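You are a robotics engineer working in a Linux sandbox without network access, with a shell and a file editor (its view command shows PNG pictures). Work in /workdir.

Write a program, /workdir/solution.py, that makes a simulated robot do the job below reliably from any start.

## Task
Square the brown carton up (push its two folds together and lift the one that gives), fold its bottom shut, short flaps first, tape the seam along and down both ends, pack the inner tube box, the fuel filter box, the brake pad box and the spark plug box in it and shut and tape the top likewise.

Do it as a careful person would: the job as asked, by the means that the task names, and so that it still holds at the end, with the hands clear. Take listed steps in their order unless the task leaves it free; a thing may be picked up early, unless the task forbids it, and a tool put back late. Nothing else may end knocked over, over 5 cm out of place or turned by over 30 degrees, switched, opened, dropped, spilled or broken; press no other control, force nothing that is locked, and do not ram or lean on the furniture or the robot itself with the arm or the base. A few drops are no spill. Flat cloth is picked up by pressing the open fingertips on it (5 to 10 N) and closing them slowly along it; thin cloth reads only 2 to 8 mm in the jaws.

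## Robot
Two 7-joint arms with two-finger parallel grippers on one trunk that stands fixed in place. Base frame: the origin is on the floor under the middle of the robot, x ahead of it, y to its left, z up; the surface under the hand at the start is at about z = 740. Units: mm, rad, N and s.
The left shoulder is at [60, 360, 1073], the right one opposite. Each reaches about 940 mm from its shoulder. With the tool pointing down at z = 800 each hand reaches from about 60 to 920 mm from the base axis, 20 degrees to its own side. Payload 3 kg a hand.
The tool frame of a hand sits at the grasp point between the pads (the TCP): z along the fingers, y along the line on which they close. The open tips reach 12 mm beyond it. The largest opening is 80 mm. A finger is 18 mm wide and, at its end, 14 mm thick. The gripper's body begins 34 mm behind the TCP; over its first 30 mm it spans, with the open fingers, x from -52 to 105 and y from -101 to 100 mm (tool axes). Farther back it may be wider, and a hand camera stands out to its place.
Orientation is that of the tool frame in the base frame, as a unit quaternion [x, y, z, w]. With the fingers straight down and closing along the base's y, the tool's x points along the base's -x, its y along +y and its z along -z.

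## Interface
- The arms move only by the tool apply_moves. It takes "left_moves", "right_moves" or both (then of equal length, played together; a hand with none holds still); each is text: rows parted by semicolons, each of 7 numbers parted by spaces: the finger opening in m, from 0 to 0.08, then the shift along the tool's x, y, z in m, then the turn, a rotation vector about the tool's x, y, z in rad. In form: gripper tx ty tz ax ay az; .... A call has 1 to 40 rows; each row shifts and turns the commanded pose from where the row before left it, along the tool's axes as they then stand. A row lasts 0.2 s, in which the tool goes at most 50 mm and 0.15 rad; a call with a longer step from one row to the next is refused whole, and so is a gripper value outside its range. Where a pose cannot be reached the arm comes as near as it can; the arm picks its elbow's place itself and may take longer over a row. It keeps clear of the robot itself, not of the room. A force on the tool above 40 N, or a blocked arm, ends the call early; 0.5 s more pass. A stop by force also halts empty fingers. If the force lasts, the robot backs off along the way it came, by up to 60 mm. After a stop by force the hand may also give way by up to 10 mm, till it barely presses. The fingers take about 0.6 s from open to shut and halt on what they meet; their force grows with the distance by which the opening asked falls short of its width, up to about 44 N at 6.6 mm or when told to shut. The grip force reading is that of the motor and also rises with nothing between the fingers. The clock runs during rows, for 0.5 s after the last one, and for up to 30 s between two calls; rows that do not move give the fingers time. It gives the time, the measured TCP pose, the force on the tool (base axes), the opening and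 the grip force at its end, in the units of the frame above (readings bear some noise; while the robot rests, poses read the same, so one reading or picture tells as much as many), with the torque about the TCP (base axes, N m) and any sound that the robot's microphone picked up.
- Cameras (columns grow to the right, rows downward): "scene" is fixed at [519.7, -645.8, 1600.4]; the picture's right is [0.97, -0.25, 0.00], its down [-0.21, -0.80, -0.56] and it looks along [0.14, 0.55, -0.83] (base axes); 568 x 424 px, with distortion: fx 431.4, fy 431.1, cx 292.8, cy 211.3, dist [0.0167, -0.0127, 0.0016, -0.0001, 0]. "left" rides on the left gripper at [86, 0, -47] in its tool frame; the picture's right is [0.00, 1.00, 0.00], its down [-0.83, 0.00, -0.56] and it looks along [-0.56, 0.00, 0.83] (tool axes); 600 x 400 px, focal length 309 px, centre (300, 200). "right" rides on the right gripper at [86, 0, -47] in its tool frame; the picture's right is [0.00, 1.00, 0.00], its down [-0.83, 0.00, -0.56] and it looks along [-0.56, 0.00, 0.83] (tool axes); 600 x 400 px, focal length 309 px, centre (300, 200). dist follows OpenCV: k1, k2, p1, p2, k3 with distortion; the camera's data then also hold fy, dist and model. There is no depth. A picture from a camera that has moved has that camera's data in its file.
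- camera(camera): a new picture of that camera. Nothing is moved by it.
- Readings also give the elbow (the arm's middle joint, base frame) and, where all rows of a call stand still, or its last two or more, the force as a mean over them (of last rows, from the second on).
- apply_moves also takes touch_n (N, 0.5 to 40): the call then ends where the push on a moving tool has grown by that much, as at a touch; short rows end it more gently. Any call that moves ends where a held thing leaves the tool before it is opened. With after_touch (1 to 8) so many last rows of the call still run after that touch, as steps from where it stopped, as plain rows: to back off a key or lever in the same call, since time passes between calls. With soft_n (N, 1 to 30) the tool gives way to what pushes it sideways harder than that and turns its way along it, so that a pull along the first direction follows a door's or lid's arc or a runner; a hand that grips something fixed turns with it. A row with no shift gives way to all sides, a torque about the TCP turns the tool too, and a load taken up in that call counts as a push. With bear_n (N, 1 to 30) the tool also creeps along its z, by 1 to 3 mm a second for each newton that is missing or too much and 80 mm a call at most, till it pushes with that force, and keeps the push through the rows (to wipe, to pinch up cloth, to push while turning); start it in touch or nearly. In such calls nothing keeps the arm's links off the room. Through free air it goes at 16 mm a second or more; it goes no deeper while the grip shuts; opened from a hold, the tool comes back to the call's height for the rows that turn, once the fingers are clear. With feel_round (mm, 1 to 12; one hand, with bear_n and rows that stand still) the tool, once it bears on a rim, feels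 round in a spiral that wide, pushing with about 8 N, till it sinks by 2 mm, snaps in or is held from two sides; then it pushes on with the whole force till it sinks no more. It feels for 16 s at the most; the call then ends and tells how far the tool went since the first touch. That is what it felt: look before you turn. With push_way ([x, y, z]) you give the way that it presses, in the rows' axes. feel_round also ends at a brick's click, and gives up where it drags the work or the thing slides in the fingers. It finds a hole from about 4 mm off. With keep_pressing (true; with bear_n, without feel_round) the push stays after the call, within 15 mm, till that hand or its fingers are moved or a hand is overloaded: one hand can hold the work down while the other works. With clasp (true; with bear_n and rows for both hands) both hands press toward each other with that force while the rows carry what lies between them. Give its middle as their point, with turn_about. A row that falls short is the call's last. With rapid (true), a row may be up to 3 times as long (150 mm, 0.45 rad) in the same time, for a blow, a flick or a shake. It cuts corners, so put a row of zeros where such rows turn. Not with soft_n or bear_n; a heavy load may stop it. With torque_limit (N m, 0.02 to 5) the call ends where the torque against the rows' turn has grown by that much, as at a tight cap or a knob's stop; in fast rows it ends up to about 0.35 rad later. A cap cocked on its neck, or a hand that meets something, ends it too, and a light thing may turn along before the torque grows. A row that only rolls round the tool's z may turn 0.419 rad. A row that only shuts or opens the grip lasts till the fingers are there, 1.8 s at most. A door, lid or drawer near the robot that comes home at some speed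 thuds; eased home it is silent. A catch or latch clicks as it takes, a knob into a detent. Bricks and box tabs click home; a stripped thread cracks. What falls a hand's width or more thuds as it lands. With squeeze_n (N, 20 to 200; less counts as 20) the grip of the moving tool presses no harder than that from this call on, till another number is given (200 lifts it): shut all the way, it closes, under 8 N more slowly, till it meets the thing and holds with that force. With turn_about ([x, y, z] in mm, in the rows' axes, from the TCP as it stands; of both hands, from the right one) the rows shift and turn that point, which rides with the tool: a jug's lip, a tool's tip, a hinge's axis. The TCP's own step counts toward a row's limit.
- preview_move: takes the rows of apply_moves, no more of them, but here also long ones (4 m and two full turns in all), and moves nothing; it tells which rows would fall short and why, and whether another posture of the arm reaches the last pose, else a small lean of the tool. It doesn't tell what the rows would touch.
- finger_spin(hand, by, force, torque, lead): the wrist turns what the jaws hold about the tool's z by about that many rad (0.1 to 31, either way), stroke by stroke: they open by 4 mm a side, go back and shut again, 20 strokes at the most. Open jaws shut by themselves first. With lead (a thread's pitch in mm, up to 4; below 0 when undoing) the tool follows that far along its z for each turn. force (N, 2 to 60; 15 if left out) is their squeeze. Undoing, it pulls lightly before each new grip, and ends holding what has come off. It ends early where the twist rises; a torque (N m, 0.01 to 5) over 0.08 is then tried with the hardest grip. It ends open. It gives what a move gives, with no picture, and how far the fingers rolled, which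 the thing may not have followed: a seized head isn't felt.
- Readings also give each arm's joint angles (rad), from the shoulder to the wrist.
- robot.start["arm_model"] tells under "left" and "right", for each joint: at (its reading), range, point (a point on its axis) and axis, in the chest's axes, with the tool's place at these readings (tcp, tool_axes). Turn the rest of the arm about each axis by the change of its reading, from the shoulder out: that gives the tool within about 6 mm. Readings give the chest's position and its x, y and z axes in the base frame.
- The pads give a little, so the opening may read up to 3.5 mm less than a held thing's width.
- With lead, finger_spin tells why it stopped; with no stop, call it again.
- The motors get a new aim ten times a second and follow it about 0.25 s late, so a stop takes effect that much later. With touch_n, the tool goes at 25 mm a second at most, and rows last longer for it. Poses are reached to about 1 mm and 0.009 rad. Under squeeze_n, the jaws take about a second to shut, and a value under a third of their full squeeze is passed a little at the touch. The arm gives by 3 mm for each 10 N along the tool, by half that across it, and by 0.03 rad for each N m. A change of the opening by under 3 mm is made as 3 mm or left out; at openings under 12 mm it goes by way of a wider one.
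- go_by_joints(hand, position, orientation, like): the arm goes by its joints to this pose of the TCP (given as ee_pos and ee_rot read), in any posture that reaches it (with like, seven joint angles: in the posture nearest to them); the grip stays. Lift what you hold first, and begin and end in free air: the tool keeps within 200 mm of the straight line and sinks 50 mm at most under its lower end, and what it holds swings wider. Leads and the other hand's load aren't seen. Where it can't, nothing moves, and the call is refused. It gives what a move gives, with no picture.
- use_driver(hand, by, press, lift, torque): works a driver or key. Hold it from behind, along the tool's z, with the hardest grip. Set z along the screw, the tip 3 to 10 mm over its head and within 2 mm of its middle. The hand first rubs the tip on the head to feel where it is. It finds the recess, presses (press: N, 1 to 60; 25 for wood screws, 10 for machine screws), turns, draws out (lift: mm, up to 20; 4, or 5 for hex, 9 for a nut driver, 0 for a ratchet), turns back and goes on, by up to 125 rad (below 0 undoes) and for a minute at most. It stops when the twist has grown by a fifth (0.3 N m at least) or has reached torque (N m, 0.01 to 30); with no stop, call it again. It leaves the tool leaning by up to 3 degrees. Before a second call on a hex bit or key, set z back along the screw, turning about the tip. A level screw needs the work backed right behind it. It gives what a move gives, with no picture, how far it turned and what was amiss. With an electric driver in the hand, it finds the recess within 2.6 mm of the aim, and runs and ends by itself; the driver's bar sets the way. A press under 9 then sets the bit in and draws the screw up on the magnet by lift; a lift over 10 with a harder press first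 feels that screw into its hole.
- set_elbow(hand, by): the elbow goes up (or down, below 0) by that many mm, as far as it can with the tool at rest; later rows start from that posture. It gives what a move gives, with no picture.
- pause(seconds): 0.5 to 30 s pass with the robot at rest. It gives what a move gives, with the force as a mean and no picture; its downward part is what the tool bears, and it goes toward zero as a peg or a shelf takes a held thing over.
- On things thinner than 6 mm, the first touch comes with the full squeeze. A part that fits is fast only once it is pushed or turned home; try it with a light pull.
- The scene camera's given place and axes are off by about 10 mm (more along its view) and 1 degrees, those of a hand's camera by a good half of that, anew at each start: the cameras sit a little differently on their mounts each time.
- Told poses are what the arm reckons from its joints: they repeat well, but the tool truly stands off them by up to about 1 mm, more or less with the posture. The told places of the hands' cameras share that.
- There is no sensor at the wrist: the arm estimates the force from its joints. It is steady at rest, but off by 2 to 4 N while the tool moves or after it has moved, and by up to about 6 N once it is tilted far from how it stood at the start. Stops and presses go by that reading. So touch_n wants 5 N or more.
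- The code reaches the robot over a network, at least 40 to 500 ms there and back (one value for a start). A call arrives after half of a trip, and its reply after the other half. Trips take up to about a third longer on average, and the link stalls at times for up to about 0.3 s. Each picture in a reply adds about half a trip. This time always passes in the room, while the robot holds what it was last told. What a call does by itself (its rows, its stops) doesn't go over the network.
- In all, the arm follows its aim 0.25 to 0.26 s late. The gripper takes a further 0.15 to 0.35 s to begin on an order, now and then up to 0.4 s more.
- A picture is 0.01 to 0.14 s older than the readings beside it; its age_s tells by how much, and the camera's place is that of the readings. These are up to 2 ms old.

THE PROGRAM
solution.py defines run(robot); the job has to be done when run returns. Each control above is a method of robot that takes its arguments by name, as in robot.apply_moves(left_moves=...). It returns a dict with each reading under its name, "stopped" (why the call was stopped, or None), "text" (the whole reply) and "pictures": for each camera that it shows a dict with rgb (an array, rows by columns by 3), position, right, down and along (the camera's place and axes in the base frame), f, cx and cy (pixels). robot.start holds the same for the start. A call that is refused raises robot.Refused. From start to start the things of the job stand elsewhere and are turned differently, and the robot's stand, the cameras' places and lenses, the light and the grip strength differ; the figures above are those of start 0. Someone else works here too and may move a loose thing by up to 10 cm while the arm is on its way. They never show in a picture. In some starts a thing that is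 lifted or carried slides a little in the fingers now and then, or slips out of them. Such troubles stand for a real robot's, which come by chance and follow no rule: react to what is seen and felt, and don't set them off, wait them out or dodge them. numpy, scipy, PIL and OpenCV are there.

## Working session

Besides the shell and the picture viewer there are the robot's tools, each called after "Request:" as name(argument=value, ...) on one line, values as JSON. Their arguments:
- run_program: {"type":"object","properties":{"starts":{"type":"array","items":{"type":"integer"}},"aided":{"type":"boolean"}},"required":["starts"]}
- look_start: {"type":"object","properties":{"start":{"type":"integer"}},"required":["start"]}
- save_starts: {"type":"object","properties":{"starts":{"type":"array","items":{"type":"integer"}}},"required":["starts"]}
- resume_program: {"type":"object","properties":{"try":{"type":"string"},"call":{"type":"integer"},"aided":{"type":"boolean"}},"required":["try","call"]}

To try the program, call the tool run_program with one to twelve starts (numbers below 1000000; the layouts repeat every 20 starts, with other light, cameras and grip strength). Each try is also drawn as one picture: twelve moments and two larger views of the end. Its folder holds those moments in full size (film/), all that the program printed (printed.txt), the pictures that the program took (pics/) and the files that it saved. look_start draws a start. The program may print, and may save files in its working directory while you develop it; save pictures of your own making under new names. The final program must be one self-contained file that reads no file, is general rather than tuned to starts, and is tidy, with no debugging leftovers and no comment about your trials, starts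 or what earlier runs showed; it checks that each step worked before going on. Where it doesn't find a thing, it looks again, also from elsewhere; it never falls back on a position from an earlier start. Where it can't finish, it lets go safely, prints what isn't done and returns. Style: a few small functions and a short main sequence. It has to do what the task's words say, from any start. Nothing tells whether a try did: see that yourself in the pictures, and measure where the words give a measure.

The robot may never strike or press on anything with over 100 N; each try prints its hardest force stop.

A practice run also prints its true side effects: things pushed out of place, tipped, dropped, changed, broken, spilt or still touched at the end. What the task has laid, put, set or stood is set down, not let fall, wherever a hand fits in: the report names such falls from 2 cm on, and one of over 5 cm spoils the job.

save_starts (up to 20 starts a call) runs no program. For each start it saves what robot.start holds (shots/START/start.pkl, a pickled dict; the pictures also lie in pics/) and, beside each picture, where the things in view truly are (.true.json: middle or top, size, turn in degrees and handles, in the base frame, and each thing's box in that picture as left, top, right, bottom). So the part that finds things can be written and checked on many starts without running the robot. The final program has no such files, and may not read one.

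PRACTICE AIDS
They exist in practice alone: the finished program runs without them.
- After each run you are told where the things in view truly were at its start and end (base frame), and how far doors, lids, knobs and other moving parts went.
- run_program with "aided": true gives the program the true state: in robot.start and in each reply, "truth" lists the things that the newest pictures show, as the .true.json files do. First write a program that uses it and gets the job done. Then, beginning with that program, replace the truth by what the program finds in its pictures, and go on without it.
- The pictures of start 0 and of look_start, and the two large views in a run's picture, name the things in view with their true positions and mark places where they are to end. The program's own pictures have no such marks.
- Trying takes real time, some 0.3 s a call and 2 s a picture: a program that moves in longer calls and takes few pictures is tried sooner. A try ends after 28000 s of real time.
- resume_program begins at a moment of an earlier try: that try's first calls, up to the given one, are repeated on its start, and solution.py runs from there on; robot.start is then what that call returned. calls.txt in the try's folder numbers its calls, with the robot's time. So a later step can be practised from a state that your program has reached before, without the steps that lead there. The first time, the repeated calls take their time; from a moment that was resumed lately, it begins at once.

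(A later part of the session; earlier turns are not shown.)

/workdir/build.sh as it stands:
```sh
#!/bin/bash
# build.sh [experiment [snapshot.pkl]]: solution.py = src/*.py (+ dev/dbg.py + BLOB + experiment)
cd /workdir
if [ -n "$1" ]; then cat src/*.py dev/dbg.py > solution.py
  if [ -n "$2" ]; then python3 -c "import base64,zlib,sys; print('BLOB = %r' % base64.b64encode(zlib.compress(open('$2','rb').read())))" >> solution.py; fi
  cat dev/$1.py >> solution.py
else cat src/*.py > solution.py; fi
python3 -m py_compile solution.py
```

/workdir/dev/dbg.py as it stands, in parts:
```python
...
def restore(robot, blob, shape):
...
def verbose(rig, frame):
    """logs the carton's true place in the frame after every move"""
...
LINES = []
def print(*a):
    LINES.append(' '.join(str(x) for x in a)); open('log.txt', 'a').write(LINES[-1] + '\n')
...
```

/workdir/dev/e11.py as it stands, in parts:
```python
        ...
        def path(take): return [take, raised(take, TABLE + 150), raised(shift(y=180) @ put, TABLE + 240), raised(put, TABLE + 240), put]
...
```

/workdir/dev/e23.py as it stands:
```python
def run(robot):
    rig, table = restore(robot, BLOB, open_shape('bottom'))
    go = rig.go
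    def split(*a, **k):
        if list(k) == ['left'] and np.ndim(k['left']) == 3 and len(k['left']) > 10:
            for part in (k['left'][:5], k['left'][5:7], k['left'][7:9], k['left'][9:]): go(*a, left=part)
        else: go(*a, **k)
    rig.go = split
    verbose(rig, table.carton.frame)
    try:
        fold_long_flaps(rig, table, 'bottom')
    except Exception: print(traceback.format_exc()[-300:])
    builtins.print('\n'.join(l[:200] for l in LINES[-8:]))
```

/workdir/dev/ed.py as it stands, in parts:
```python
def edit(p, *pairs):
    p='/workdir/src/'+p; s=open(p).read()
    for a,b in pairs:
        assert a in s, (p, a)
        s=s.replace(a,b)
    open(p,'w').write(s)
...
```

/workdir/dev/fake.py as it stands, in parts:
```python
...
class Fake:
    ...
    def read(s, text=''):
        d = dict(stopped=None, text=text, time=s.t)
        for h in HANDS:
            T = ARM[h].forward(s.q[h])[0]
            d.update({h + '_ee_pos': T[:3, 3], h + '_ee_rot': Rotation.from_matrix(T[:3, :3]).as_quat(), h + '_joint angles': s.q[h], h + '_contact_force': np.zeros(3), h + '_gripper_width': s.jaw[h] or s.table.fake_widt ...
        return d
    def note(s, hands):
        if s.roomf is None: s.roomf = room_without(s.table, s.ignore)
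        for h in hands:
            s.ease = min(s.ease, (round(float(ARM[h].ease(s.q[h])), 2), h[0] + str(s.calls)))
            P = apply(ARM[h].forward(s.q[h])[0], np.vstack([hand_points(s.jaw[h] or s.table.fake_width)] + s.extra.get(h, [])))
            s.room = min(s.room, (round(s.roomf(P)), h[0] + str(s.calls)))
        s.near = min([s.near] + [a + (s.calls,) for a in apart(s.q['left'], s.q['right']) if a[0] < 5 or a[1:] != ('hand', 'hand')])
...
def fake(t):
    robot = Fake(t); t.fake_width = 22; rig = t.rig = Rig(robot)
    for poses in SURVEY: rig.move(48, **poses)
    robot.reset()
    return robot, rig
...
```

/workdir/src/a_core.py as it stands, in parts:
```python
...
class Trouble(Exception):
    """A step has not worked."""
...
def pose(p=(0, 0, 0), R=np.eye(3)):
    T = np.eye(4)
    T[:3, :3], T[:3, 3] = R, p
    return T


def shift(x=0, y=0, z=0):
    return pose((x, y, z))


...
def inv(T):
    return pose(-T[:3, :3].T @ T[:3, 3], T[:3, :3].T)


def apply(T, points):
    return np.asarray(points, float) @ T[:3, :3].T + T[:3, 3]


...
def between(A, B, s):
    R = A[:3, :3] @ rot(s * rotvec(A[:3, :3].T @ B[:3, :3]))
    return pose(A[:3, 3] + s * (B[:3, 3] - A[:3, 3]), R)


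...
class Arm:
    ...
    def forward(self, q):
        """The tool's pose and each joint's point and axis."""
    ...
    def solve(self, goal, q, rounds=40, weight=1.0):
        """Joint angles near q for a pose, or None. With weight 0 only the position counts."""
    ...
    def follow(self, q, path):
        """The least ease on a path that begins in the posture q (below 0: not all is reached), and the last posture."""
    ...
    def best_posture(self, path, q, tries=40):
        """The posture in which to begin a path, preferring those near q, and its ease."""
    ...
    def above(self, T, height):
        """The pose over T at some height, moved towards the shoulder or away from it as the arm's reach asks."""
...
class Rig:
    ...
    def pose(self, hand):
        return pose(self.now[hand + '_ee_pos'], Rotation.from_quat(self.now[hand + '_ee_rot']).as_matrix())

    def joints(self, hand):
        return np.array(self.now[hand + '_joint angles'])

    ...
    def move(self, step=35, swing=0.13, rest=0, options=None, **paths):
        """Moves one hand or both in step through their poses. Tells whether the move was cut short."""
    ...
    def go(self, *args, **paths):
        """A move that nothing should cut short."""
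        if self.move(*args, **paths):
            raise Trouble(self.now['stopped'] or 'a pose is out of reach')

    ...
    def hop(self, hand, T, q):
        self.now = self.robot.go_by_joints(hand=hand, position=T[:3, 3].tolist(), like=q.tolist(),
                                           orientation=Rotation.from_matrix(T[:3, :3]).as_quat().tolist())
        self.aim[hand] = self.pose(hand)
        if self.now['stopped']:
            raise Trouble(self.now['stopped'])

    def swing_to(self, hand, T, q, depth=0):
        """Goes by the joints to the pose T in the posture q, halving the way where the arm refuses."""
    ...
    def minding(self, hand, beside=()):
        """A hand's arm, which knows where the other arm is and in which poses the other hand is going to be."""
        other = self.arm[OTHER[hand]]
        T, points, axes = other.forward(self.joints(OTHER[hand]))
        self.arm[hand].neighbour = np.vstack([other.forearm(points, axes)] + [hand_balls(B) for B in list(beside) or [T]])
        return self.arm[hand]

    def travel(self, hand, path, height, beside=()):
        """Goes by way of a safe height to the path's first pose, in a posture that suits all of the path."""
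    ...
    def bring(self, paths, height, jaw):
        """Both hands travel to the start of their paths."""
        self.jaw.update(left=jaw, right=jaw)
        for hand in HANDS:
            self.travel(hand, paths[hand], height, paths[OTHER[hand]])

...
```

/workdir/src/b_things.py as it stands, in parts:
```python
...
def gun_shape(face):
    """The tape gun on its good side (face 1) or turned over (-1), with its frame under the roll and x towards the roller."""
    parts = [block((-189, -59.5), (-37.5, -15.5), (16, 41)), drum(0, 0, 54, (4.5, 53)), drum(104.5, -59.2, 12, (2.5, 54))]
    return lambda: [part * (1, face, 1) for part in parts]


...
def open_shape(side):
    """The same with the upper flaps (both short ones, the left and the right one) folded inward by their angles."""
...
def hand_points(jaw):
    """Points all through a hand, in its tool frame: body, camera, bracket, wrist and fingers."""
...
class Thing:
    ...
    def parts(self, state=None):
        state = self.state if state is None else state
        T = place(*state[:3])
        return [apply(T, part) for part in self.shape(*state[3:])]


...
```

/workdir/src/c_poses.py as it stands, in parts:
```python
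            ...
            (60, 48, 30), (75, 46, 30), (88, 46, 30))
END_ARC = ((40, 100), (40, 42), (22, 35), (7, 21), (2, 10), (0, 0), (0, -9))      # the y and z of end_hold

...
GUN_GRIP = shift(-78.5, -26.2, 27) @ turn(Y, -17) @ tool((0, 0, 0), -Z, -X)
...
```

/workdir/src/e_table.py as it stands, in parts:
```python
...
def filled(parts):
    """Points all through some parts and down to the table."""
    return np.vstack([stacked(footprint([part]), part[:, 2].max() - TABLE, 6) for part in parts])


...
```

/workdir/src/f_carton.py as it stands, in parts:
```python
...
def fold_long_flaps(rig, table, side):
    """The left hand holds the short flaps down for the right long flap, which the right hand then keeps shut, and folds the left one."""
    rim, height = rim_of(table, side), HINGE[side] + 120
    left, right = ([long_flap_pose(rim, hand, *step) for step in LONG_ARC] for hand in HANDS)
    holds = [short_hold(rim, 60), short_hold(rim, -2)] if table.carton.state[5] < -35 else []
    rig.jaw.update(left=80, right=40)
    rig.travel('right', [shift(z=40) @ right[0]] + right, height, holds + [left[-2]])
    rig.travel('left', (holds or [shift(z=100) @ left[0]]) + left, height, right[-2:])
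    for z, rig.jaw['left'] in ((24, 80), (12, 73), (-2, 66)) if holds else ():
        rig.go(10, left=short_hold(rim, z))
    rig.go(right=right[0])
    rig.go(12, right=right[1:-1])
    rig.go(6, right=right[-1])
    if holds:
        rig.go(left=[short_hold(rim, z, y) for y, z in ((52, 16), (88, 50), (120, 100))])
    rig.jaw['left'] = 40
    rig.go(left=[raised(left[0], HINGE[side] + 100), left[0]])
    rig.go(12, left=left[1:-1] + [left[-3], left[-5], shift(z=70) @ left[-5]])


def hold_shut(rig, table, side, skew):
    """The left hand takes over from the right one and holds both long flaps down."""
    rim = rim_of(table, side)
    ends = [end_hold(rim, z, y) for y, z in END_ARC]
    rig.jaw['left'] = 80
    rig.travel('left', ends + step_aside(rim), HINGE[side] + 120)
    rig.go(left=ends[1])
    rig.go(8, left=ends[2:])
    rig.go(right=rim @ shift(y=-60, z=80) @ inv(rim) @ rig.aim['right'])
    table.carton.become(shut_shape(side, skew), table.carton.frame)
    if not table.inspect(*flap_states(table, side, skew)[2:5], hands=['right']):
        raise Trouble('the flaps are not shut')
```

Request:
resume_program(try="089_start122", call=80, aided=true)

```text
start 122: the program ran to its end; ended at 217 s after 31 calls; force stops 0; side effects: pc carton left bottom is still touched; pc carton back bottom is still touched; picture: runs/091_start122/film.png
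truly, at the start (base frame, mm): brown carton middle [527.0, -66.0, 742.0], turned -93.0 degrees; inner tube box middle [639.0, 152.0, 762.0], turned 21.0 degrees; brown carton inside top [478.0, -63.0, 818.0], turned -93.0 degrees; fuel filter box middle [365.0, 144.0, 760.0], turned 107.0 degrees; brake pad box middle [503.0, 235.0, 751.0], turned 24.0 degrees; spark plug box middle [467.0, 138.0, 753.0], turned -35.0 degrees; brown carton back wall middle [518.0, -216.0, 751.0], turned to 178.0 degrees (shut 90.0, open 0.0); brown carton back bottom flap middle [424.0, -210.0, 751.0], turned to 0.0 degrees (shut 90.0, open 0.0); brown carton back top flap middle [612.0, -221.0, 751.0], turned to 0.0 degrees (shut 90.0, open 0.0); brown carton front bottom flap middle [433.0, -60.0, 742.0], turned to 0.0 degrees (shut 90.0, open 0.0); brown carton left wall middle [529.0, -36.0, 748.0], turned to 2.0 degrees (shut 90.0, open 0.0); brown carton front top flap middle [621.0, -72.0, 742.0], turned to 0.0 degrees (shut 90.0, open 0.0); brown carton left bottom flap middle [439.0, -30.0, 748.0], turned to 0.0 degrees (shut 90.0, open 0.0); blue tape gun middle [554.0, -452.0, 769.0], turned 0.0 degrees; brown carton left top flap middle [619.0, -41.0, 748.0], turned to 0.0 degrees (shut 90.0, open 0.0); leaflet middle [869.0, -82.0, 873.0], turned -101.0 degrees
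truly, at the end (base frame, mm): brown carton middle [480.0, -114.0, 873.0], turned -145.0 degrees; inner tube box middle [639.0, 152.0, 762.0], turned 21.0 degrees; fuel filter box middle [365.0, 144.0, 760.0], turned 107.0 degrees; brake pad box middle [503.0, 235.0, 751.0], turned 24.0 degrees; spark plug box middle [467.0, 138.0, 753.0], turned -35.0 degrees; brown carton back bottom flap middle [569.0, -280.0, 945.0], turned to -62.1 degrees (shut 90.0, open 0.0); brown carton left bottom flap middle [570.0, -139.0, 932.0], turned to 77.8 degrees (shut 90.0, open 0.0); brown carton back wall middle [550.0, -251.0, 871.0], turned to 98.1 degrees (shut 90.0, open 0.0); brown carton left wall middle [603.0, -122.0, 872.0], turned to 81.9 degrees (shut 90.0, open 0.0); brown carton front bottom flap middle [463.0, -89.0, 950.0], turned to -55.0 degrees (shut 90.0, open 0.0); brown carton right bottom flap middle [457.0, -229.0, 943.0], turned to 59.9 degrees (shut 90.0, open 0.0); brown carton back top flap middle [548.0, -249.0, 778.0], turned to 2.8 degrees (shut 90.0, open 0.0); brown carton left top flap middle [603.0, -122.0, 782.0], turned to 0.0 degrees (shut 90.0, open 0.0); brown carton right wall middle [427.0, -244.0, 872.0], turned to 81.9 degrees (shut 90.0, open 0.0); brown carton front top flap middle [480.0, -114.0, 779.0], turned to -0.5 degrees (shut 90.0, open 0.0); brown carton right top flap middle [427.0, -243.0, 782.0], turned to 0.0 degrees (shut 90.0, open 0.0)
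truly, parts that move: brown carton back wall turns from 90 (shut) to 0 (open) degrees: 178 at the start, 92.6 to 178 on the way, 98.1 at the end; brown carton back bottom flap turns from 90 (shut) to 0 (open) degrees: 0 at the start, -69.9 to 0 on the way, -62.1 at the end; brown carton back top flap turns from 90 (shut) to 0 (open) degrees: 0 at the start, -0.2 to 4.1 on the way, 2.8 at the end; brown carton front bottom flap turns from 90 (shut) to 0 (open) degrees: 0 at the start, -79 to 0 on the way, -55 at the end; brown carton left wall turns from 90 (shut) to 0 (open) degrees: 2 at the start, 2 to 87.4 on the way, 81.9 at the end; brown carton front top flap turns from 90 (shut) to 0 (open) degrees: 0 at the start, -0.7 to 1.6 on the way, -0.5 at the end; brown carton left bottom flap turns from 90 (shut) to 0 (open) degrees: 0 at the start, 0 to 89 on the way, 77.8 at the end; brown carton left top flap turns from 90 (shut) to 0 (open) degrees: 0 at the start, 0 to 0 on the way, 0 at the end
 #10 r[ 46 -31 208] c[-43.7 114.5] y-145.0 bbf=-70 fbf=-55 lbf=89 lw=87 rbf=60 | L[1.  0.  3.1] R[0.7 3.2 4.3] hh18 wh34
 #11 l[  0 119 299] c[-30.2 112.9] y-145.0 bbf=-63 fbf=-55 lbf=78 lw=82 rbf=60 | L[ 1.8  0.8 -0.4] R[1.  2.4 3.6] 
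 #12 l[-10 168 215] c[-30.  110.7] y-145.0 bbf=-63 btf=4 fbf=-79 lbf=78 lw=82 rbf=60 | L[ 1.9 -0.4  5.4] R[1.  3.4 4.7] 
 #13 l[-10  91 248] c[-30.  110.7] y-145.0 bbf=-62 btf=3 fbf=-55 lbf=78 lw=82 rbf=60 | L[0.9 0.5 1.9] R[-0.4  2.5  5. ] 
 #14 l[-10  54 239] c[-30.  110.7] y-145.0 bbf=-62 btf=3 fbf=-55 lbf=78 lw=82 rbf=60 | L[1.3 0.3 2.7] R[-0.3  2.   5.3] 
 #15 l[-10  36 215] c[-30.  110.7] y-145.0 bbf=-62 btf=4 fbf=-59 lbf=78 lw=82 rbf=60 | L[ 1.5 -1.2  6.5] R[0.1 2.2 4. ] hh41
 #16 l[-10  71 318] c[-29.6 111.6] y-145.0 bbf=-62 btf=3 fbf=-55 lbf=78 lw=82 rbf=60 | L[0.8 1.2 2.7] R[-0.3  2.5  3.3] 
== fold_long_flaps bottom done at call 16 t=216
```

```bash
cd /workdir && cat runs/091_start122/log.txt | cut -c1-200 | head -12; cat runs/091_start122/calls.txt | sed -n '76,100p'
```

```text
 #1 r[ -17 -245  307] c[ 6.5 77. ] y-156.0 bbf=-55 fbf=-55 lbf=59 lw=85 rbf=60 | L[ 1.5 -0.6  1.2] R[0.9 0.5 0.2] 
 #3 r[  45 -167  255] c[-33.9  87.2] y-130.0 bbf=-55 fbf=-55 lbf=58 lw=71 rbf=60 | L[ 1.2 -0.4  1.7] R[1.  1.5 0.5] 
 #4 l[  0  47 258] c[-33.9  87.2] y-130.0 bbf=-55 fbf=-55 lbf=58 lw=71 rbf=60 | L[ 0.4 -0.9  1.4] R[ 0.5  1.2 -0.8] 
 #5 l[  0  47 223] c[-33.9  87.2] y-130.0 bbf=-55 fbf=-55 lbf=58 lw=71 rbf=60 | L[0.5 0.1 1.7] R[ 0.5  1.3 -0.8] 
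 #6 l[  0  47 213] c[-33.9  87.2] y-130.0 bbf=-55 fbf=-55 lbf=65 lw=71 rbf=60 | L[0. 0. 8.] R[ 0.5  1.3 -0.7] 
 #7 l[  0  47 198] c[-43.3 115.4] y-146.0 bbf=-55 fbf=-55 ftf=2 lbf=88 lw=87 rbf=60 | L[ 0.4 -0.7  4.8] R[ 0.4  1.  -0.2] 
 #8 r[  45 -167  215] c[-43.3 115.4] y-146.0 bbf=-55 fbf=-55 lbf=88 lw=87 rbf=60 | L[0.4 0.4 5.1] R[1.6 3.1 0.9] 
 #9 r[ 45 -36 216] c[-43.3 115.4] y-145.0 bbf=-57 fbf=-55 lbf=89 lw=87 rbf=60 | L[0.9 0.8 4.2] R[-0.2  1.6  3.3] hh27 wh34
 #10 r[ 46 -31 208] c[-43.7 114.5] y-145.0 bbf=-70 fbf=-55 lbf=89 lw=87 rbf=60 | L[1.  0.  3.1] R[0.7 3.2 4.3] hh18 wh34
 #11 l[  0 119 299] c[-30.2 112.9] y-145.0 bbf=-63 fbf=-55 lbf=78 lw=82 rbf=60 | L[ 1.8  0.8 -0.4] R[1.  2.4 3.6] 
 #12 l[-10 168 215] c[-30.  110.7] y-145.0 bbf=-63 btf=4 fbf=-79 lbf=78 lw=82 rbf=60 | L[ 1.9 -0.4  5.4] R[1.  3.4 4.7] 
 #13 l[-10  91 248] c[-30.  110.7] y-145.0 bbf=-62 btf=3 fbf=-55 lbf=78 lw=82 rbf=60 | L[0.9 0.5 1.9] R[-0.4  2.5  5. ] 
76 170.7 s apply_moves
77 173.0 s apply_moves
78 175.6 s apply_moves
79 175.8 s camera
80 176.2 s camera
81 177.9 s apply_moves
82 178.2 s camera
83 183.7 s go_by_joints
84 184.9 s apply_moves
85 185.1 s camera
86 187.5 s apply_moves
87 187.8 s camera
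88 189.4 s apply_moves
89 189.7 s camera
90 190.9 s apply_moves
91 191.1 s camera
92 192.9 s apply_moves
93 193.1 s camera
94 194.3 s apply_moves
95 194.6 s camera
96 199.0 s apply_moves
97 199.4 s camera
98 200.7 s apply_moves
99 200.9 s camera
100 202.7 s apply_moves
```

```bash
cd /workdir && sed -n '81,84p' runs/090_start122/calls.txt; sed -n '81,84p' runs/089_start122/calls.txt; for r in 089_start120 089_start122 089_start131 089_start134 089_start135 089_start136; do echo $r; python3 - <<EOF
import re
L=[l.split() for l in open('runs/$r/calls.txt') if l[0].isdigit()]
log=open('runs/$r/log.txt').read()
st=[(int(n),t) for t,n in re.findall(r'== (.*) done at call (\d+)',log)]
out=[]
for a,b in zip(L,L[1:]):
    if b[3]=='go_by_joints': out.append('%s:%.1f'%(b[0],float(b[1])-float(a[1])))
print(' '.join(out))
EOF
done
```

```text
81 177.9 s apply_moves
82 178.2 s camera
83 183.7 s go_by_joints
84 184.9 s apply_moves
81 178.0 s apply_moves
82 183.5 s go_by_joints
83 184.8 s apply_moves
84 187.1 s apply_moves
089_start120
47:3.1 50:5.5 56:3.6 75:1.8 186:1.9 205:3.4 208:5.2 221:3.2 224:5.3 230:2.7 240:4.2 247:6.2 274:5.2 284:4.5 307:6.3 324:2.3 380:4.2
089_start122
20:3.4 52:3.3 55:6.2 60:2.9 63:2.6 82:5.5 95:2.2 129:3.1 171:3.5 181:4.5 192:4.9 202:3.6 205:5.4 218:3.4 221:5.6 227:2.9 261:5.8 298:2.9 303:2.1 356:5.3
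089_start131
11:4.5 25:2.4 33:6.9 60:3.8 86:3.6 96:3.2 99:5.6 122:2.0 147:4.2 185:3.1 204:3.5 207:5.4 220:3.3 223:5.2 237:4.0 244:5.2 251:4.9 262:3.1 263:3.0 280:4.3 287:4.4 304:2.8 309:3.2
089_start134
46:1.8 64:3.9 74:3.5 77:5.6 100:3.1 125:2.1 126:2.2 164:3.5 192:3.7 195:5.1 208:3.1 211:5.3 288:5.8 295:5.0 302:5.4 322:2.6 335:3.1 377:3.3
089_start135
44:2.9 47:5.5 53:3.5 69:2.2 133:2.2 144:5.0 154:4.1 157:5.2 170:3.4 173:5.3 179:3.2 199:3.6 216:3.0 243:2.1 299:5.4
089_start136
11:4.6 31:2.5 39:4.7 57:4.0 67:3.3 70:5.7 76:3.7 95:1.9 156:2.3 167:5.2 177:3.5 180:5.3 193:3.3 196:6.2 202:2.8 212:4.0 234:3.5 241:3.5 248:4.7 255:5.3 272:2.3 328:4.4
```

View /workdir/runs/091_start122/film.png

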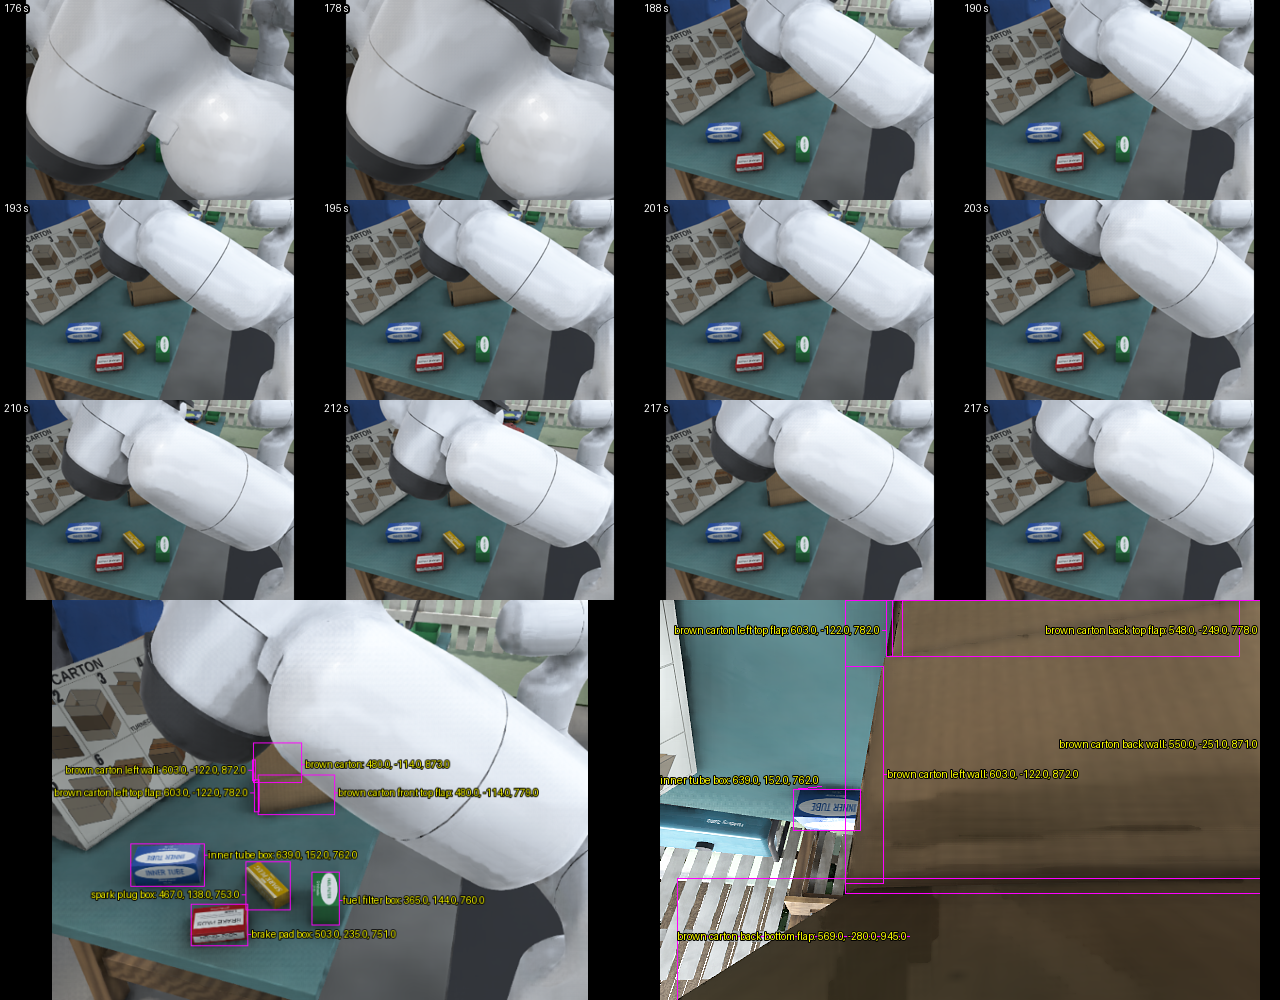

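```bash
cd /workdir && cat dev/fake.py dev/t7.py dev/all.sh dev/ed.py
```

```text
# kinematic stand-in for the robot: reach, arm-to-arm clearance and room per step
__name__ = 'x'; exec(open('/workdir/dev/t4.py').read())
class Fake:
    class Refused(Exception): pass
    def __init__(s, table):
        s.q = {h: Q0[h].copy() for h in HANDS}; s.cmd = {h: ARM[h].forward(s.q[h])[0] for h in HANDS}; s.jaw = dict(left=80, right=80)
        s.t, s.calls, s.table, s.ignore, s.extra = 0, 0, table, (), {}; s.reset(); s.start = dict(S0, **s.read())
    def reset(s): s.ease, s.near, s.room, s.hops, s.roomf = (9, ''), (999,), (99, ''), 0, None
    def read(s, text=''):
        d = dict(stopped=None, text=text, time=s.t)
        for h in HANDS:
            T = ARM[h].forward(s.q[h])[0]
            d.update({h + '_ee_pos': T[:3, 3], h + '_ee_rot': Rotation.from_matrix(T[:3, :3]).as_quat(), h + '_joint angles': s.q[h], h + '_contact_force': np.zeros(3), h + '_gripper_width': s.jaw[h] or s.table.fake_width})
        return d
    def note(s, hands):
        if s.roomf is None: s.roomf = room_without(s.table, s.ignore)
        for h in hands:
            s.ease = min(s.ease, (round(float(ARM[h].ease(s.q[h])), 2), h[0] + str(s.calls)))
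            P = apply(ARM[h].forward(s.q[h])[0], np.vstack([hand_points(s.jaw[h] or s.table.fake_width)] + s.extra.get(h, [])))
            s.room = min(s.room, (round(s.roomf(P)), h[0] + str(s.calls)))
        s.near = min([s.near] + [a + (s.calls,) for a in apart(s.q['left'], s.q['right']) if a[0] < 5 or a[1:] != ('hand', 'hand')])
    def apply_moves(s, **a):
        rows = {h: [np.array(r.split(), float) for r in a[h + '_moves'].split(';')] for h in HANDS if h + '_moves' in a}; text = ''; s.calls += 1
        for k in range(len(next(iter(rows.values())))):
            for h, R in rows.items():
                r = R[k]; assert np.linalg.norm(r[1:4]) <= 0.05 and np.linalg.norm(r[4:]) <= 0.15
                s.jaw[h] = r[0] * 1000; s.cmd[h] = s.cmd[h] @ pose(r[1:4] * 1000, rot(r[4:])); q = ARM[h].solve(s.cmd[h], s.q[h], 15)
                if q is None: text = 'out of reach ' + h
                else: s.q[h] = q
            s.t += 0.2
            if k % 2 or k == len(R) - 1: s.note(rows)
        if text:
            print('      !! call %d %s' % (s.calls, text))
            for h in rows: s.cmd[h] = ARM[h].forward(s.q[h])[0]
        s.t += 0.8
        return s.read(text)
    def go_by_joints(s, hand, position, like, orientation):
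        q0, s.calls = s.q[hand], s.calls + 1; s.hops += 1
        for k in np.linspace(0, 1, 9)[1:]: s.q[hand] = q0 + k * (np.array(like) - q0); s.note([hand])
        s.cmd[hand] = ARM[hand].forward(s.q[hand])[0]; s.t += 4
        return s.read()
    def pause(s, seconds): s.t += seconds; return s.read()
    def report(s, tag):
        bad = s.ease[0] < 0.05 or (s.near[0] < (5 if s.near[1:3] == ("hand", "hand") else 15)) or s.room[0] < 4
        if bad or VERBOSE: print('  %s %-26s t=%3.0f ease %s near %s room %s hops %d' % ('!!' if bad else '  ', tag, s.t, s.ease, s.near, s.room, s.hops))
        s.reset()
def room_without(t, ignore):
    keep = t.loose; t.loose = [x for x in keep if x not in ignore]; f = t.room(t.carton); t.loose = keep; return f
VERBOSE = True; Rig.heard = lambda s, x: x == 'rip'
TABLES = tables()
Table.look = lambda self, *h: []
agreement = lambda thing, views: 1.0
Table.track = lambda self, thing, views: True
def fake(t):
    robot = Fake(t); t.fake_width = 22; rig = t.rig = Rig(robot)
    for poses in SURVEY: rig.move(48, **poses)
    robot.reset()
    return robot, rig
def step(f, rig, table, *a, ignore=()):
    rig.robot.ignore = ignore; rig.robot.roomf = None
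    try: f(rig, table, *a)
    except (Trouble, Failure) as why: print('  TROUBLE', why)
    rig.robot.report(next(k for k, v in globals().items() if v is f) + ' ' + ' '.join(str(getattr(x, 'name', x)) for x in a[:1] if not isinstance(x, (np.ndarray, bool))))
# t7.py q|v layouts...: the whole job on the kinematic stand-in
exec(open('/workdir/dev/fake.py').read())
import sys, copy
VERBOSE = sys.argv[1] == 'v'
def is_inside(rig, table, hand, box, x):
    rig.travel(hand, [peer_pose(table.carton.frame, x)], 262); table.loose.remove(box); table.packed.append(box)
    print('       ', box.name, apply(inv(table.carton.frame), box.frame[:3, 3])[:2], box.parts()[0][:, 2].min() - TABLE) if VERBOSE else 0
    return True
_shove = shove
def shove(rig, table, hand, thing, *a):
    b = thing.state.copy(); ok = _shove(rig, table, hand, thing, *a); print('     shove', thing.name.split()[0], (thing.state - b)[:2].astype(int)) if ok else 0; return ok
_carry = carry_aside
def carry_aside(rig, table, thing, *a):
    b = thing.state.copy(); table.fake_width = thing.size[1]; ok = _carry(rig, table, thing, *a); print('     carry', thing.name.split()[0], thing.state.astype(int)) if ok else 0; return ok
_drag = drag
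def drag(rig, table, there): b = table.carton.state.copy(); _drag(rig, table, there); print('     drag', table.carton.state - b)
def tape(rig, t, side):
    t.fake_width = 22; step(crease_short_flaps, rig, t, side); step(fold_long_flaps, rig, t, side); step(hold_shut, rig, t, side, 2); t.home = t.gun.frame; step(take_gun, rig, t, ignore=(t.gun,))
    step(tape_seam, rig, t, side, ignore=(t.gun,)); rig.move(left=pose(60 * t.carton.frame[:3, 1] + 90 * Z) @ rig.aim['left']); step(bring_gun_home, rig, t, side == 'top', ignore=(t.gun,)); t.inspect()
def job(n, t):
    robot, rig = fake(t); t0 = time.time(); print('layout', n)
    step(make_room, rig, t, ignore=t.loose); print('spot', t.spot[:2, 3].astype(int), '%.0fs' % (time.time() - t0)); step(square_up, rig, t)
    step(flip, rig, t, 'stand', t.stand('bottom'), open_shape('bottom'), 0, 0, 0, 0); step(spread_flaps, rig, t, 'bottom')
    t.carton.state[:3] += (3, 5, 4); tape(rig, t, 'bottom')
    t.carton.become(shut_shape('bottom', 2), t.stand('bottom') @ shift(10, 12) @ turn(Z, 11))
    step(straighten, rig, t, 'bottom', t.stand('taped'), 15)
    step(flip, rig, t, 'tip', t.spot, lying_shape(59), 0)
    step(flip, rig, t, 'right', t.stand('top'), open_shape('top'), 0, 0, 0, 0); step(spread_flaps, rig, t, 'top'); t.carton.state[:3] += (-2, -3, -3)
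    for box in t.boxes:
        t.fake_width = box.size[1]; step(pack_box, rig, t, box, ignore=(box,))
    t.inspect(); tape(rig, t, 'top'); print('   cpu %.0f' % (time.time() - t0)) if VERBOSE else 0
for n in map(int, sys.argv[2:]): job(n, TABLES[n])
cd /workdir; (timeout 280 python3 -u dev/t7.py q 0 1 2 3 4 5 6 7 8 9 > /tmp/a.txt 2>&1 & timeout 280 python3 -u dev/t7.py q 10 11 12 13 14 15 16 17 18 19 > /tmp/b.txt 2>&1; wait); cat /tmp/a.txt /tmp/b.txt | cut -c1-150 | sed 's/^ *//; s/  */ /g' | uniq | tr '\n' ';' | sed 's/layout/\nL/g' | cut -c1-600
def edit(p, *pairs):
    p='/workdir/src/'+p; s=open(p).read()
    for a,b in pairs:
        assert a in s, (p, a)
        s=s.replace(a,b)
    open(p,'w').write(s)
def between(p, a, b, new):
    p='/workdir/src/'+p; s=open(p).read(); i=s.index(a); j=s.index(b, i) if b else len(s)
    open(p,'w').write(s[:i]+new+s[j:])
```

```bash
cd /workdir && cp -r src old/src_089 && python3 - <<'EOF'
exec(open('/workdir/dev/ed.py').read())
s=open('/workdir/dev/fake.py').read()
s=s.replace("""        for k in np.linspace(0, 1, 9)[1:]: s.q[hand] = q0 + k * (np.array(like) - q0); s.note([hand])
""","""        tree = cKDTree(np.vstack([filled(s.table.carton.parts()), s.table.other])); worst = 999; z0 = min(ARM[hand].forward(q0)[0][2, 3], position[2]); sink = 0
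        for k in np.linspace(0, 1, 13)[1:]:
            s.q[hand] = q0 + k * (np.array(like) - q0); s.note([hand]); T = ARM[hand].forward(s.q[hand])[0]; P = hand_points(80)[::3]; sink = max(sink, z0 - T[2, 3])
            if s.jaw[hand] == 0 and s.table.fake_width == 22 and hand == 'right': P = np.vstack([P, apply(inv(GUN_GRIP), np.vstack(gun_shape(1)()))])
            worst = min(worst, tree.query(apply(T, P))[0].min())
        if worst < 45: print('   SWING %s call %d clear %d sink %d' % (hand, s.calls, worst, sink))
""")
open('/workdir/dev/fake.py','w').write(s)
EOF
bash dev/all.sh
```

```text
L 0;shove spark [47 82];spot [ 550 -201] 4s;SWING left call 31 clear 19 sink 34;SWING right call 34 clear 28 sink 28;SWING right call 51 clear 0 sink 148;SWING right call 136 clear 25 sink 35;SWING left call 150 clear 0 sink 76;
L 1;spot [ 550 -201] 1s;SWING left call 27 clear 19 sink 34;SWING right call 30 clear 28 sink 28;SWING right call 47 clear 0 sink 148;SWING right call 132 clear 25 sink 35;
L 2;shove tape [ 0 -50];spot [ 550 -201] 4s;SWING left call 33 clear 32 sink 0;SWING right call 36 clear 31 sink 13;SWING right call 93 clear 23 sink 0;SWING right call 144 clear 12 sink 54;
L 3;shove tape [ 9 -33];shove inner [19 5];shove fuel [62 16];shove brake [56 56];spot [ 550 -201] 14s;drag [-15. 0. 0.];SWING left call 50 clear 39 sink 0;SWING right call 53 clear 31 sink 13;SWING right call 93 clear 14 sink 64;SWING right call 155 clear 12 sink 54;
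L 4;shove spark [-25 43];shove brake [20 0];spot [ 550 -201] 5s;SWING left call 27 clear 41 sink 49;SWING left call 37 clear 19 sink 34;SWING right call 40 clear 28 sink 28;SWING right call 57 clear 0 sink 148;SWING right call 82 clear 14 sink 62;SWING right call 144 clear 12 sink 54;SWING left call 160 clear 35 sink 44;
L 5;shove tape [-25 -43];spot [ 550 -201] 4s;drag [ 15. -15. 0.];SWING left call 38 clear 19 sink 34;SWING right call 41 clear 25 sink 39;SWING right call 58 clear 0 sink 105;SWING right call 96 clear 17 sink 2;SWING right call 147 clear 25 sink 35;SWING right call 240 clear 0 sink 88;
L 6;shove brake [12 48];spot [ 590 -163] 3s;SWING left call 29 clear 25 sink 20;SWING right call 32 clear 28 sink 26;SWING right call 49 clear 0 sink 110;SWING right call 74 clear 12 sink 11;SWING right call 189 clear 38 sink 28;
L 7;spot [ 550 -201] 1s;SWING left call 25 clear 31 sink 0;SWING right call 28 clear 28 sink 28;SWING right call 47 clear 0 sink 148;SWING right call 132 clear 25 sink 35;
L 8;spot [ 550 -201] 1s;drag [-15. 15. 0.];SWING left call 30 clear 39 sink 0;SWING right call 33 clear 28 sink 27;SWING right call 50 clear 0 sink 148;SWING right call 133 clear 25 sink 35;SWING left call 163 clear 0 sink 107;
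L 9;shove spark [82 47];shove inner [106 28];spot [ 550 -201] 5s;drag [-30. 0. 0.];SWING left call 38 clear 32 sink 0;SWING right call 41 clear 28 sink 28;SWING right call 60 clear 0 sink 148;SWING right call 85 clear 12 sink 52;SWING right call 147 clear 12 sink 54;
L 10;shove inner [ 91 -24];spot [ 550 -201] 4s;SWING left call 31 clear 19 sink 34;SWING right call 34 clear 28 sink 28;SWING right call 51 clear 0 sink 148;SWING right call 136 clear 25 sink 35;
L 11;shove tape [ 9 -33];shove brake [-9 33];shove inner [56 56];shove spark [ 70 121];spot [ 550 -201] 14s;drag [-15. 15. 0.];SWING left call 54 clear 19 sink 34;SWING right call 57 clear 31 sink 13;SWING right call 99 clear 14 sink 71;SWING right call 161 clear 12 sink 54;SWING left call 179 clear 13 sink 65;SWING left call 185 clear 28 sink 43;
L 12;spot [ 550 -201] 1s;SWING left call 27 clear 19 sink 34;SWING right call 30 clear 28 sink 28;SWING right call 47 clear 0 sink 148;SWING right call 132 clear 25 sink 35;
L 13;shove tape [ 17 -30];spot [ 550 -201] 8s;drag [ 0. 15. 0.];SWING left call 36 clear 31 sink 0;SWING right call 39 clear 26 sink 38;SWING right call 58 clear 0 sink 105;SWING right call 143 clear 25 sink 35;SWING left call 179 clear 7 sink 101;
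L 14;shove inner [56 32];shove fuel [ 9 33];carry spark [510 100 85];spot [ 580 -173] 14s;SWING left call 42 clear 32 sink 0;SWING right call 45 clear 28 sink 26;SWING right call 64 clear 0 sink 113;SWING right call 89 clear 12 sink 31;SWING right call 202 clear 9 sink 51;SWING right call 227 clear 14 sink 43;
L 15;spot [ 530 -218] 2s;drag [15. 0. 0.];SWING left call 32 clear 32 sink 0;SWING right call 35 clear 30 sink 25;SWING right call 54 clear 0 sink 126;SWING left call 101 clear 35 sink 79;SWING right call 139 clear 0 sink 104;
L 16;shove inner [14 14];shove spark [-10 17];carry spark [451 -77 -86];shove spark [-20 77];spot [ 550 -201] 13s;SWING left call 33 clear 44 sink 47;SWING left call 43 clear 19 sink 34;SWING right call 46 clear 28 sink 28;SWING right call 63 clear 0 sink 148;SWING right call 88 clear 13 sink 61;SWING right call 150 clear 12 sink 54;SWING left call 176 clear 37 sink 65;
L 17;spot [ 550 -201] 1s;drag [-15. 0. 0.];SWING left call 30 clear 31 sink 0;SWING right call 33 clear 28 sink 28;SWING right call 52 clear 0 sink 148;SWING right call 137 clear 25 sink 35;SWING left call 165 clear 0 sink 120;
L 18;shove inner [ 0 95];shove spark [149 40];shove inner [10 17];spot [ 550 -201] 8s;drag [-30. 15. -0.];SWING left call 42 clear 31 sink 0;SWING right call 45 clear 28 sink 27;SWING right call 64 clear 0 sink 148;SWING right call 149 clear 25 sink 35;
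L 19;spot [ 550 -201] 1s;SWING left call 27 clear 19 sink 34;SWING right call 30 clear 29 sink 27;SWING right call 47 clear 0 sink 148;SWING right call 85 clear 23 sink 0;SWING right call 136 clear 12 sink 54;SWING left call 170 clear 23 sink 85;
```

```bash
cd /workdir && python3 - <<'EOF'
exec(open('/workdir/dev/ed.py').read())
between('a_core.py', "    def swing_to(", "    def minding(", '''    def swing_to(self, hand, T, q, depth=0):
        """Goes by the joints to the pose T in the posture q, halving the way where the hand would sink or the arm refuses."""
        arm, half, middle = self.arm[hand], (self.joints(hand) + q) / 2, between(self.aim[hand], T, 0.5)
        if depth == 3 or arm.forward(half)[0][2, 3] > middle[2, 3] - 40:
            try:
                return self.hop(hand, T, q)
            except self.robot.Refused:
                if depth == 3:
                    raise Trouble('the %s arm finds no way' % hand)
        level = arm.solve(middle, half, weight=0.0)
        half = half if level is None else level
        self.swing_to(hand, arm.forward(half)[0], half, depth + 1)
        self.swing_to(hand, T, q, depth + 1)

''')
between('a_core.py', "    def travel(", "    def bring(", '''    def travel(self, hand, path, height, beside=()):
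        """Goes by way of a safe height to the path's first pose, in a posture that suits all of the path.
        The posture is changed higher up, since the hand swings out as it does so."""
        arm = self.minding(hand, beside)
        self.aim[hand] = self.pose(hand)
        up, over, higher, high = (arm.above(T, z) for z in (height, height + 80) for T in (self.aim[hand], path[0]))
        ease = arm.follow(self.joints(hand), [up, over] + path)[0]
        q, best = (None, -9) if ease > 0.3 else arm.best_posture([high, over] + path, self.joints(hand))
        if max(ease, best) < 0:
            raise Trouble('the %s arm does not reach' % hand)
        if ease > min(best - 0.1, 0.3):
            self.go(48, **{hand: [up, over, path[0]]})
        else:
            if self.move(48, **{hand: [up, higher]}) and self.now['stopped']:
                raise Trouble(self.now['stopped'])
            self.swing_to(hand, high, q)
            self.go(48, **{hand: [over, path[0]]})

''')
EOF
bash dev/all.sh
```

```text
L 0;shove spark [47 82];spot [ 550 -201] 4s;
L 1;spot [ 550 -201] 1s;
L 2;shove tape [ 0 -50];spot [ 550 -201] 5s;
L 3;shove tape [ 9 -33];shove inner [19 5];shove fuel [62 16];shove brake [56 56];spot [ 550 -201] 14s;drag [-15. 0. 0.];
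L 4;shove spark [-25 43];shove brake [20 0];spot [ 550 -201] 7s;
L 5;shove tape [-25 -43];spot [ 550 -201] 4s;drag [ 15. -15. 0.];
L 6;shove brake [12 48];spot [ 590 -163] 3s;
L 7;spot [ 550 -201] 1s;
L 8;spot [ 550 -201] 1s;drag [-15. 15. 0.];
L 9;shove spark [82 47];shove inner [106 28];spot [ 550 -201] 5s;drag [-30. 0. 0.];
L 10;shove inner [ 91 -24];spot [ 550 -201] 4s;
L 11;shove tape [ 9 -33];shove brake [-9 33];shove inner [56 56];shove spark [ 70 121];spot [ 550 -201] 16s;drag [-15. 15. 0.];
L 12;spot [ 550 -201] 1s;!! call 177 out of reach left;!! pack_box spark plug box t=474 ease (0.02, 'l177') near (76, 'hand', 'fore', 178) room (25, 'l173') hops 1;
L 13;shove tape [ 17 -30];spot [ 550 -201] 9s;drag [ 0. 15. 0.];
L 14;shove inner [56 32];shove fuel [ 9 33];carry spark [510 100 85];spot [ 580 -173] 14s;
L 15;spot [ 530 -218] 2s;drag [15. 0. 0.];!! pack_box brake pad box t=462 ease (0.01, 'l173') near (56, 'hand', 'fore', 176) room (25, 'l168') hops 1;
L 16;shove inner [14 14];shove spark [-10 17];carry spark [451 -77 -86];shove spark [-20 77];spot [ 550 -201] 14s;
L 17;spot [ 550 -201] 1s;drag [-15. 0. 0.];
L 18;shove inner [ 0 95];shove spark [149 40];shove inner [10 17];spot [ 550 -201] 8s;drag [-30. 15. -0.];
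L 19;spot [ 550 -201] 1s;
```

```bash
cd /workdir && python3 - <<'EOF'
exec(open('/workdir/dev/ed.py').read())
edit('a_core.py', ("""            if self.move(48, **{hand: [up, higher]}) and self.now['stopped']:
""", """            rise = [up, higher] if arm.follow(self.joints(hand), [up, higher])[0] > 0.08 else [up]
            if self.move(48, **{hand: rise}) and self.now['stopped']:
"""))
s=open('/workdir/dev/e23.py').read()
EOF
timeout 250 python3 -u dev/t7.py q 12 15; ./build.sh e23 runs/089_start122/snap_80.pkl
```

```text
layout 12
spot [ 550 -201] 1s
layout 15
spot [ 530 -218] 2s
     drag [15.  0.  0.]
  !! pack_box brake pad box     t=462 ease (0.01, 'l173') near (35, 'hand', 'fore', 176) room (25, 'l168') hops 1
```

Request:
resume_program(try="089_start122", call=80, aided=true)

```text
start 122: the program ran to its end; ended at 222 s after 35 calls; force stops 0; side effects: pc carton back bottom is still touched; picture: runs/092_start122/film.png
truly, at the start (base frame, mm): brown carton middle [527.0, -66.0, 742.0], turned -93.0 degrees; inner tube box middle [639.0, 152.0, 762.0], turned 21.0 degrees; brown carton inside top [478.0, -63.0, 818.0], turned -93.0 degrees; fuel filter box middle [365.0, 144.0, 760.0], turned 107.0 degrees; brake pad box middle [503.0, 235.0, 751.0], turned 24.0 degrees; spark plug box middle [467.0, 138.0, 753.0], turned -35.0 degrees; brown carton back wall middle [518.0, -216.0, 751.0], turned to 178.0 degrees (shut 90.0, open 0.0); brown carton back bottom flap middle [424.0, -210.0, 751.0], turned to 0.0 degrees (shut 90.0, open 0.0); brown carton back top flap middle [612.0, -221.0, 751.0], turned to 0.0 degrees (shut 90.0, open 0.0); brown carton front bottom flap middle [433.0, -60.0, 742.0], turned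 to 0.0 degrees (shut 90.0, open 0.0); brown carton left wall middle [529.0, -36.0, 748.0], turned to 2.0 degrees (shut 90.0, open 0.0); brown carton front top flap middle [621.0, -72.0, 742.0], turned to 0.0 degrees (shut 90.0, open 0.0); brown carton left bottom flap middle [439.0, -30.0, 748.0], turned to 0.0 degrees (shut 90.0, open 0.0); blue tape gun middle [554.0, -452.0, 769.0], turned 0.0 degrees; brown carton left top flap middle [619.0, -41.0, 748.0], turned to 0.0 degrees (shut 90.0, open 0.0); leaflet middle [869.0, -82.0, 873.0], turned -101.0 degrees
truly, at the end (base frame, mm): brown carton middle [528.0, -121.0, 871.0], turned -155.0 degrees; inner tube box middle [639.0, 152.0, 762.0], turned 21.0 degrees; fuel filter box middle [365.0, 144.0, 760.0], turned 107.0 degrees; brake pad box middle [503.0, 235.0, 751.0], turned 24.0 degrees; spark plug box middle [467.0, 138.0, 753.0], turned -35.0 degrees; brown carton back bottom flap middle [571.0, -229.0, 932.0], turned to 81.9 degrees (shut 90.0, open 0.0); brown carton left bottom flap middle [619.0, -162.0, 924.0], turned to 88.8 degrees (shut 90.0, open 0.0); brown carton back wall middle [587.0, -263.0, 871.0], turned to 92.6 degrees (shut 90.0, open 0.0); brown carton front bottom flap middle [533.0, -132.0, 963.0], turned to 18.7 degrees (shut 90.0, open 0.0); brown carton left wall middle [654.0, -148.0, 871.0], turned to 87.4 degrees (shut 90.0, open 0.0); brown carton right bottom flap middle [496.0, -222.0, 924.0], turned to 89.5 degrees (shut 90.0, open 0.0); brown carton right wall middle [460.0, -237.0, 871.0], turned to 87.4 degrees (shut 90.0, open 0.0); brown carton left top flap middle [654.0, -148.0, 782.0], turned to 0.0 degrees (shut 90.0, open 0.0); brown carton front top flap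 middle [529.0, -122.0, 778.0], turned to 1.5 degrees (shut 90.0, open 0.0); brown carton right top flap middle [460.0, -237.0, 782.0], turned to 0.0 degrees (shut 90.0, open 0.0); leaflet middle [869.0, -82.0, 873.0], turned -101.0 degrees
truly, parts that move: brown carton back wall turns from 90 (shut) to 0 (open) degrees: 178 at the start, 92.5 to 178 on the way, 92.6 at the end; brown carton back bottom flap turns from 90 (shut) to 0 (open) degrees: 0 at the start, -54.8 to 82.1 on the way, 81.9 at the end; brown carton back top flap turns from 90 (shut) to 0 (open) degrees: 0 at the start, 0 to 2.7 on the way, 1.4 at the end; brown carton front bottom flap turns from 90 (shut) to 0 (open) degrees: 0 at the start, -54.9 to 74.1 on the way, 18.7 at the end; brown carton left wall turns from 90 (shut) to 0 (open) degrees: 2 at the start, 2 to 87.5 on the way, 87.4 at the end; brown carton front top flap turns from 90 (shut) to 0 (open) degrees: 0 at the start, 0 to 3.5 on the way, 1.5 at the end; brown carton left bottom flap turns from 90 (shut) to 0 (open) degrees: 0 at the start, 0 to 89.3 on the way, 88.8 at the end; brown carton left top flap turns from 90 (shut) to 0 (open) degrees: 0 at the start, 0 to 0 on the way, 0 at the end
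 #14 r[ 46 -31 209] c[10.5 86.2] y-155.0 bbf=80 fbf=-55 ftf=4 lbf=89 lw=88 rbf=89 | L[0.  1.1 3.1] R[-0.9 -1.1  7.8] hh21 wh34
 #15 l[  0 120 297] c[10.9 87.1] y-155.0 bbf=81 fbf=-55 ftf=4 lbf=89 lw=88 rbf=90 | L[1.2 0.3 0.7] R[0.8 0.5 6.7] 
 #16 l[-10 167 215] c[11.8 86.7] y-155.0 bbf=81 fbf=-55 ftf=3 lbf=89 lw=88 rbf=90 | L[ 1.7 -1.   3. ] R[1.  0.9 6.4] 
 #17 l[-10  91 250] c[11.4 85.8] y-155.0 bbf=82 fbf=9 lbf=89 lw=87 rbf=90 | L[1.1 1.7 3. ] R[ 1.3 -0.7  5.5] 
 #18 l[-10  54 240] c[11.4 85.8] y-155.0 bbf=82 fbf=45 lbf=89 lw=87 rbf=90 | L[1.7 4.4 4.2] R[ 1.7 -1.   5.4] 
 #19 l[-10  37 216] c[11.5 83.5] y-155.0 bbf=82 btf=3 fbf=74 lbf=89 lw=87 rbf=90 | L[1.3 4.9 8.5] R[ 2.3 -1.3  4.6] hh41
 #20 l[-10  72 320] c[11.4 85.8] y-155.0 bbf=82 fbf=19 lbf=89 lw=87 rbf=90 | L[ 1.2 -0.7  1.3] R[2.4 1.1 5.3] 
== fold_long_flaps bottom done at call 20 t=222
```

```bash
cd /workdir && python3 - <<'EOF'
exec(open('/workdir/dev/ed.py').read())
edit('c_poses.py', ("END_ARC = ((40, 100), (40, 42), (22, 35),", "END_ARC = ((125, 100), (125, 52), (40, 46), (22, 35),"))
edit('f_carton.py', ("""    rig.go(12, left=left[1:-1] + [left[-3], left[-5], shift(z=70) @ left[-5]])
""", """    rig.go(12, rest=12, left=left[1:-1])
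    rig.go(12, left=[left[-3], left[-5], shift(z=70) @ left[-5]])
"""), ("""    rig.go(left=ends[1])
    rig.go(8, left=ends[2:])
""", """    rig.go(left=ends[1])
    rig.go(10, left=ends[2:])
"""))
EOF
cat > dev/e23.py <<'EOF'
def run(robot):
    rig, table = restore(robot, BLOB, open_shape('bottom'))
    go = rig.go
    def split(*a, **k):
        if a == (10,) and np.ndim(k['left']) == 3 and len(k['left']) > 4:
            for part in (k['left'][:1], k['left'][1:2], k['left'][2:4], k['left'][4:]): go(*a, left=part)
        else: go(*a, **k)
    rig.go = split
    verbose(rig, table.carton.frame)
    try:
        fold_long_flaps(rig, table, 'bottom'); hold_shut(rig, table, 'bottom', 3.4)
    except Exception: print(traceback.format_exc()[-300:])
    builtins.print('\n'.join(l[:200] for l in LINES[-14:]))
EOF
./build.sh e23 runs/089_start122/snap_80.pkl
```

```text
(no output)
```

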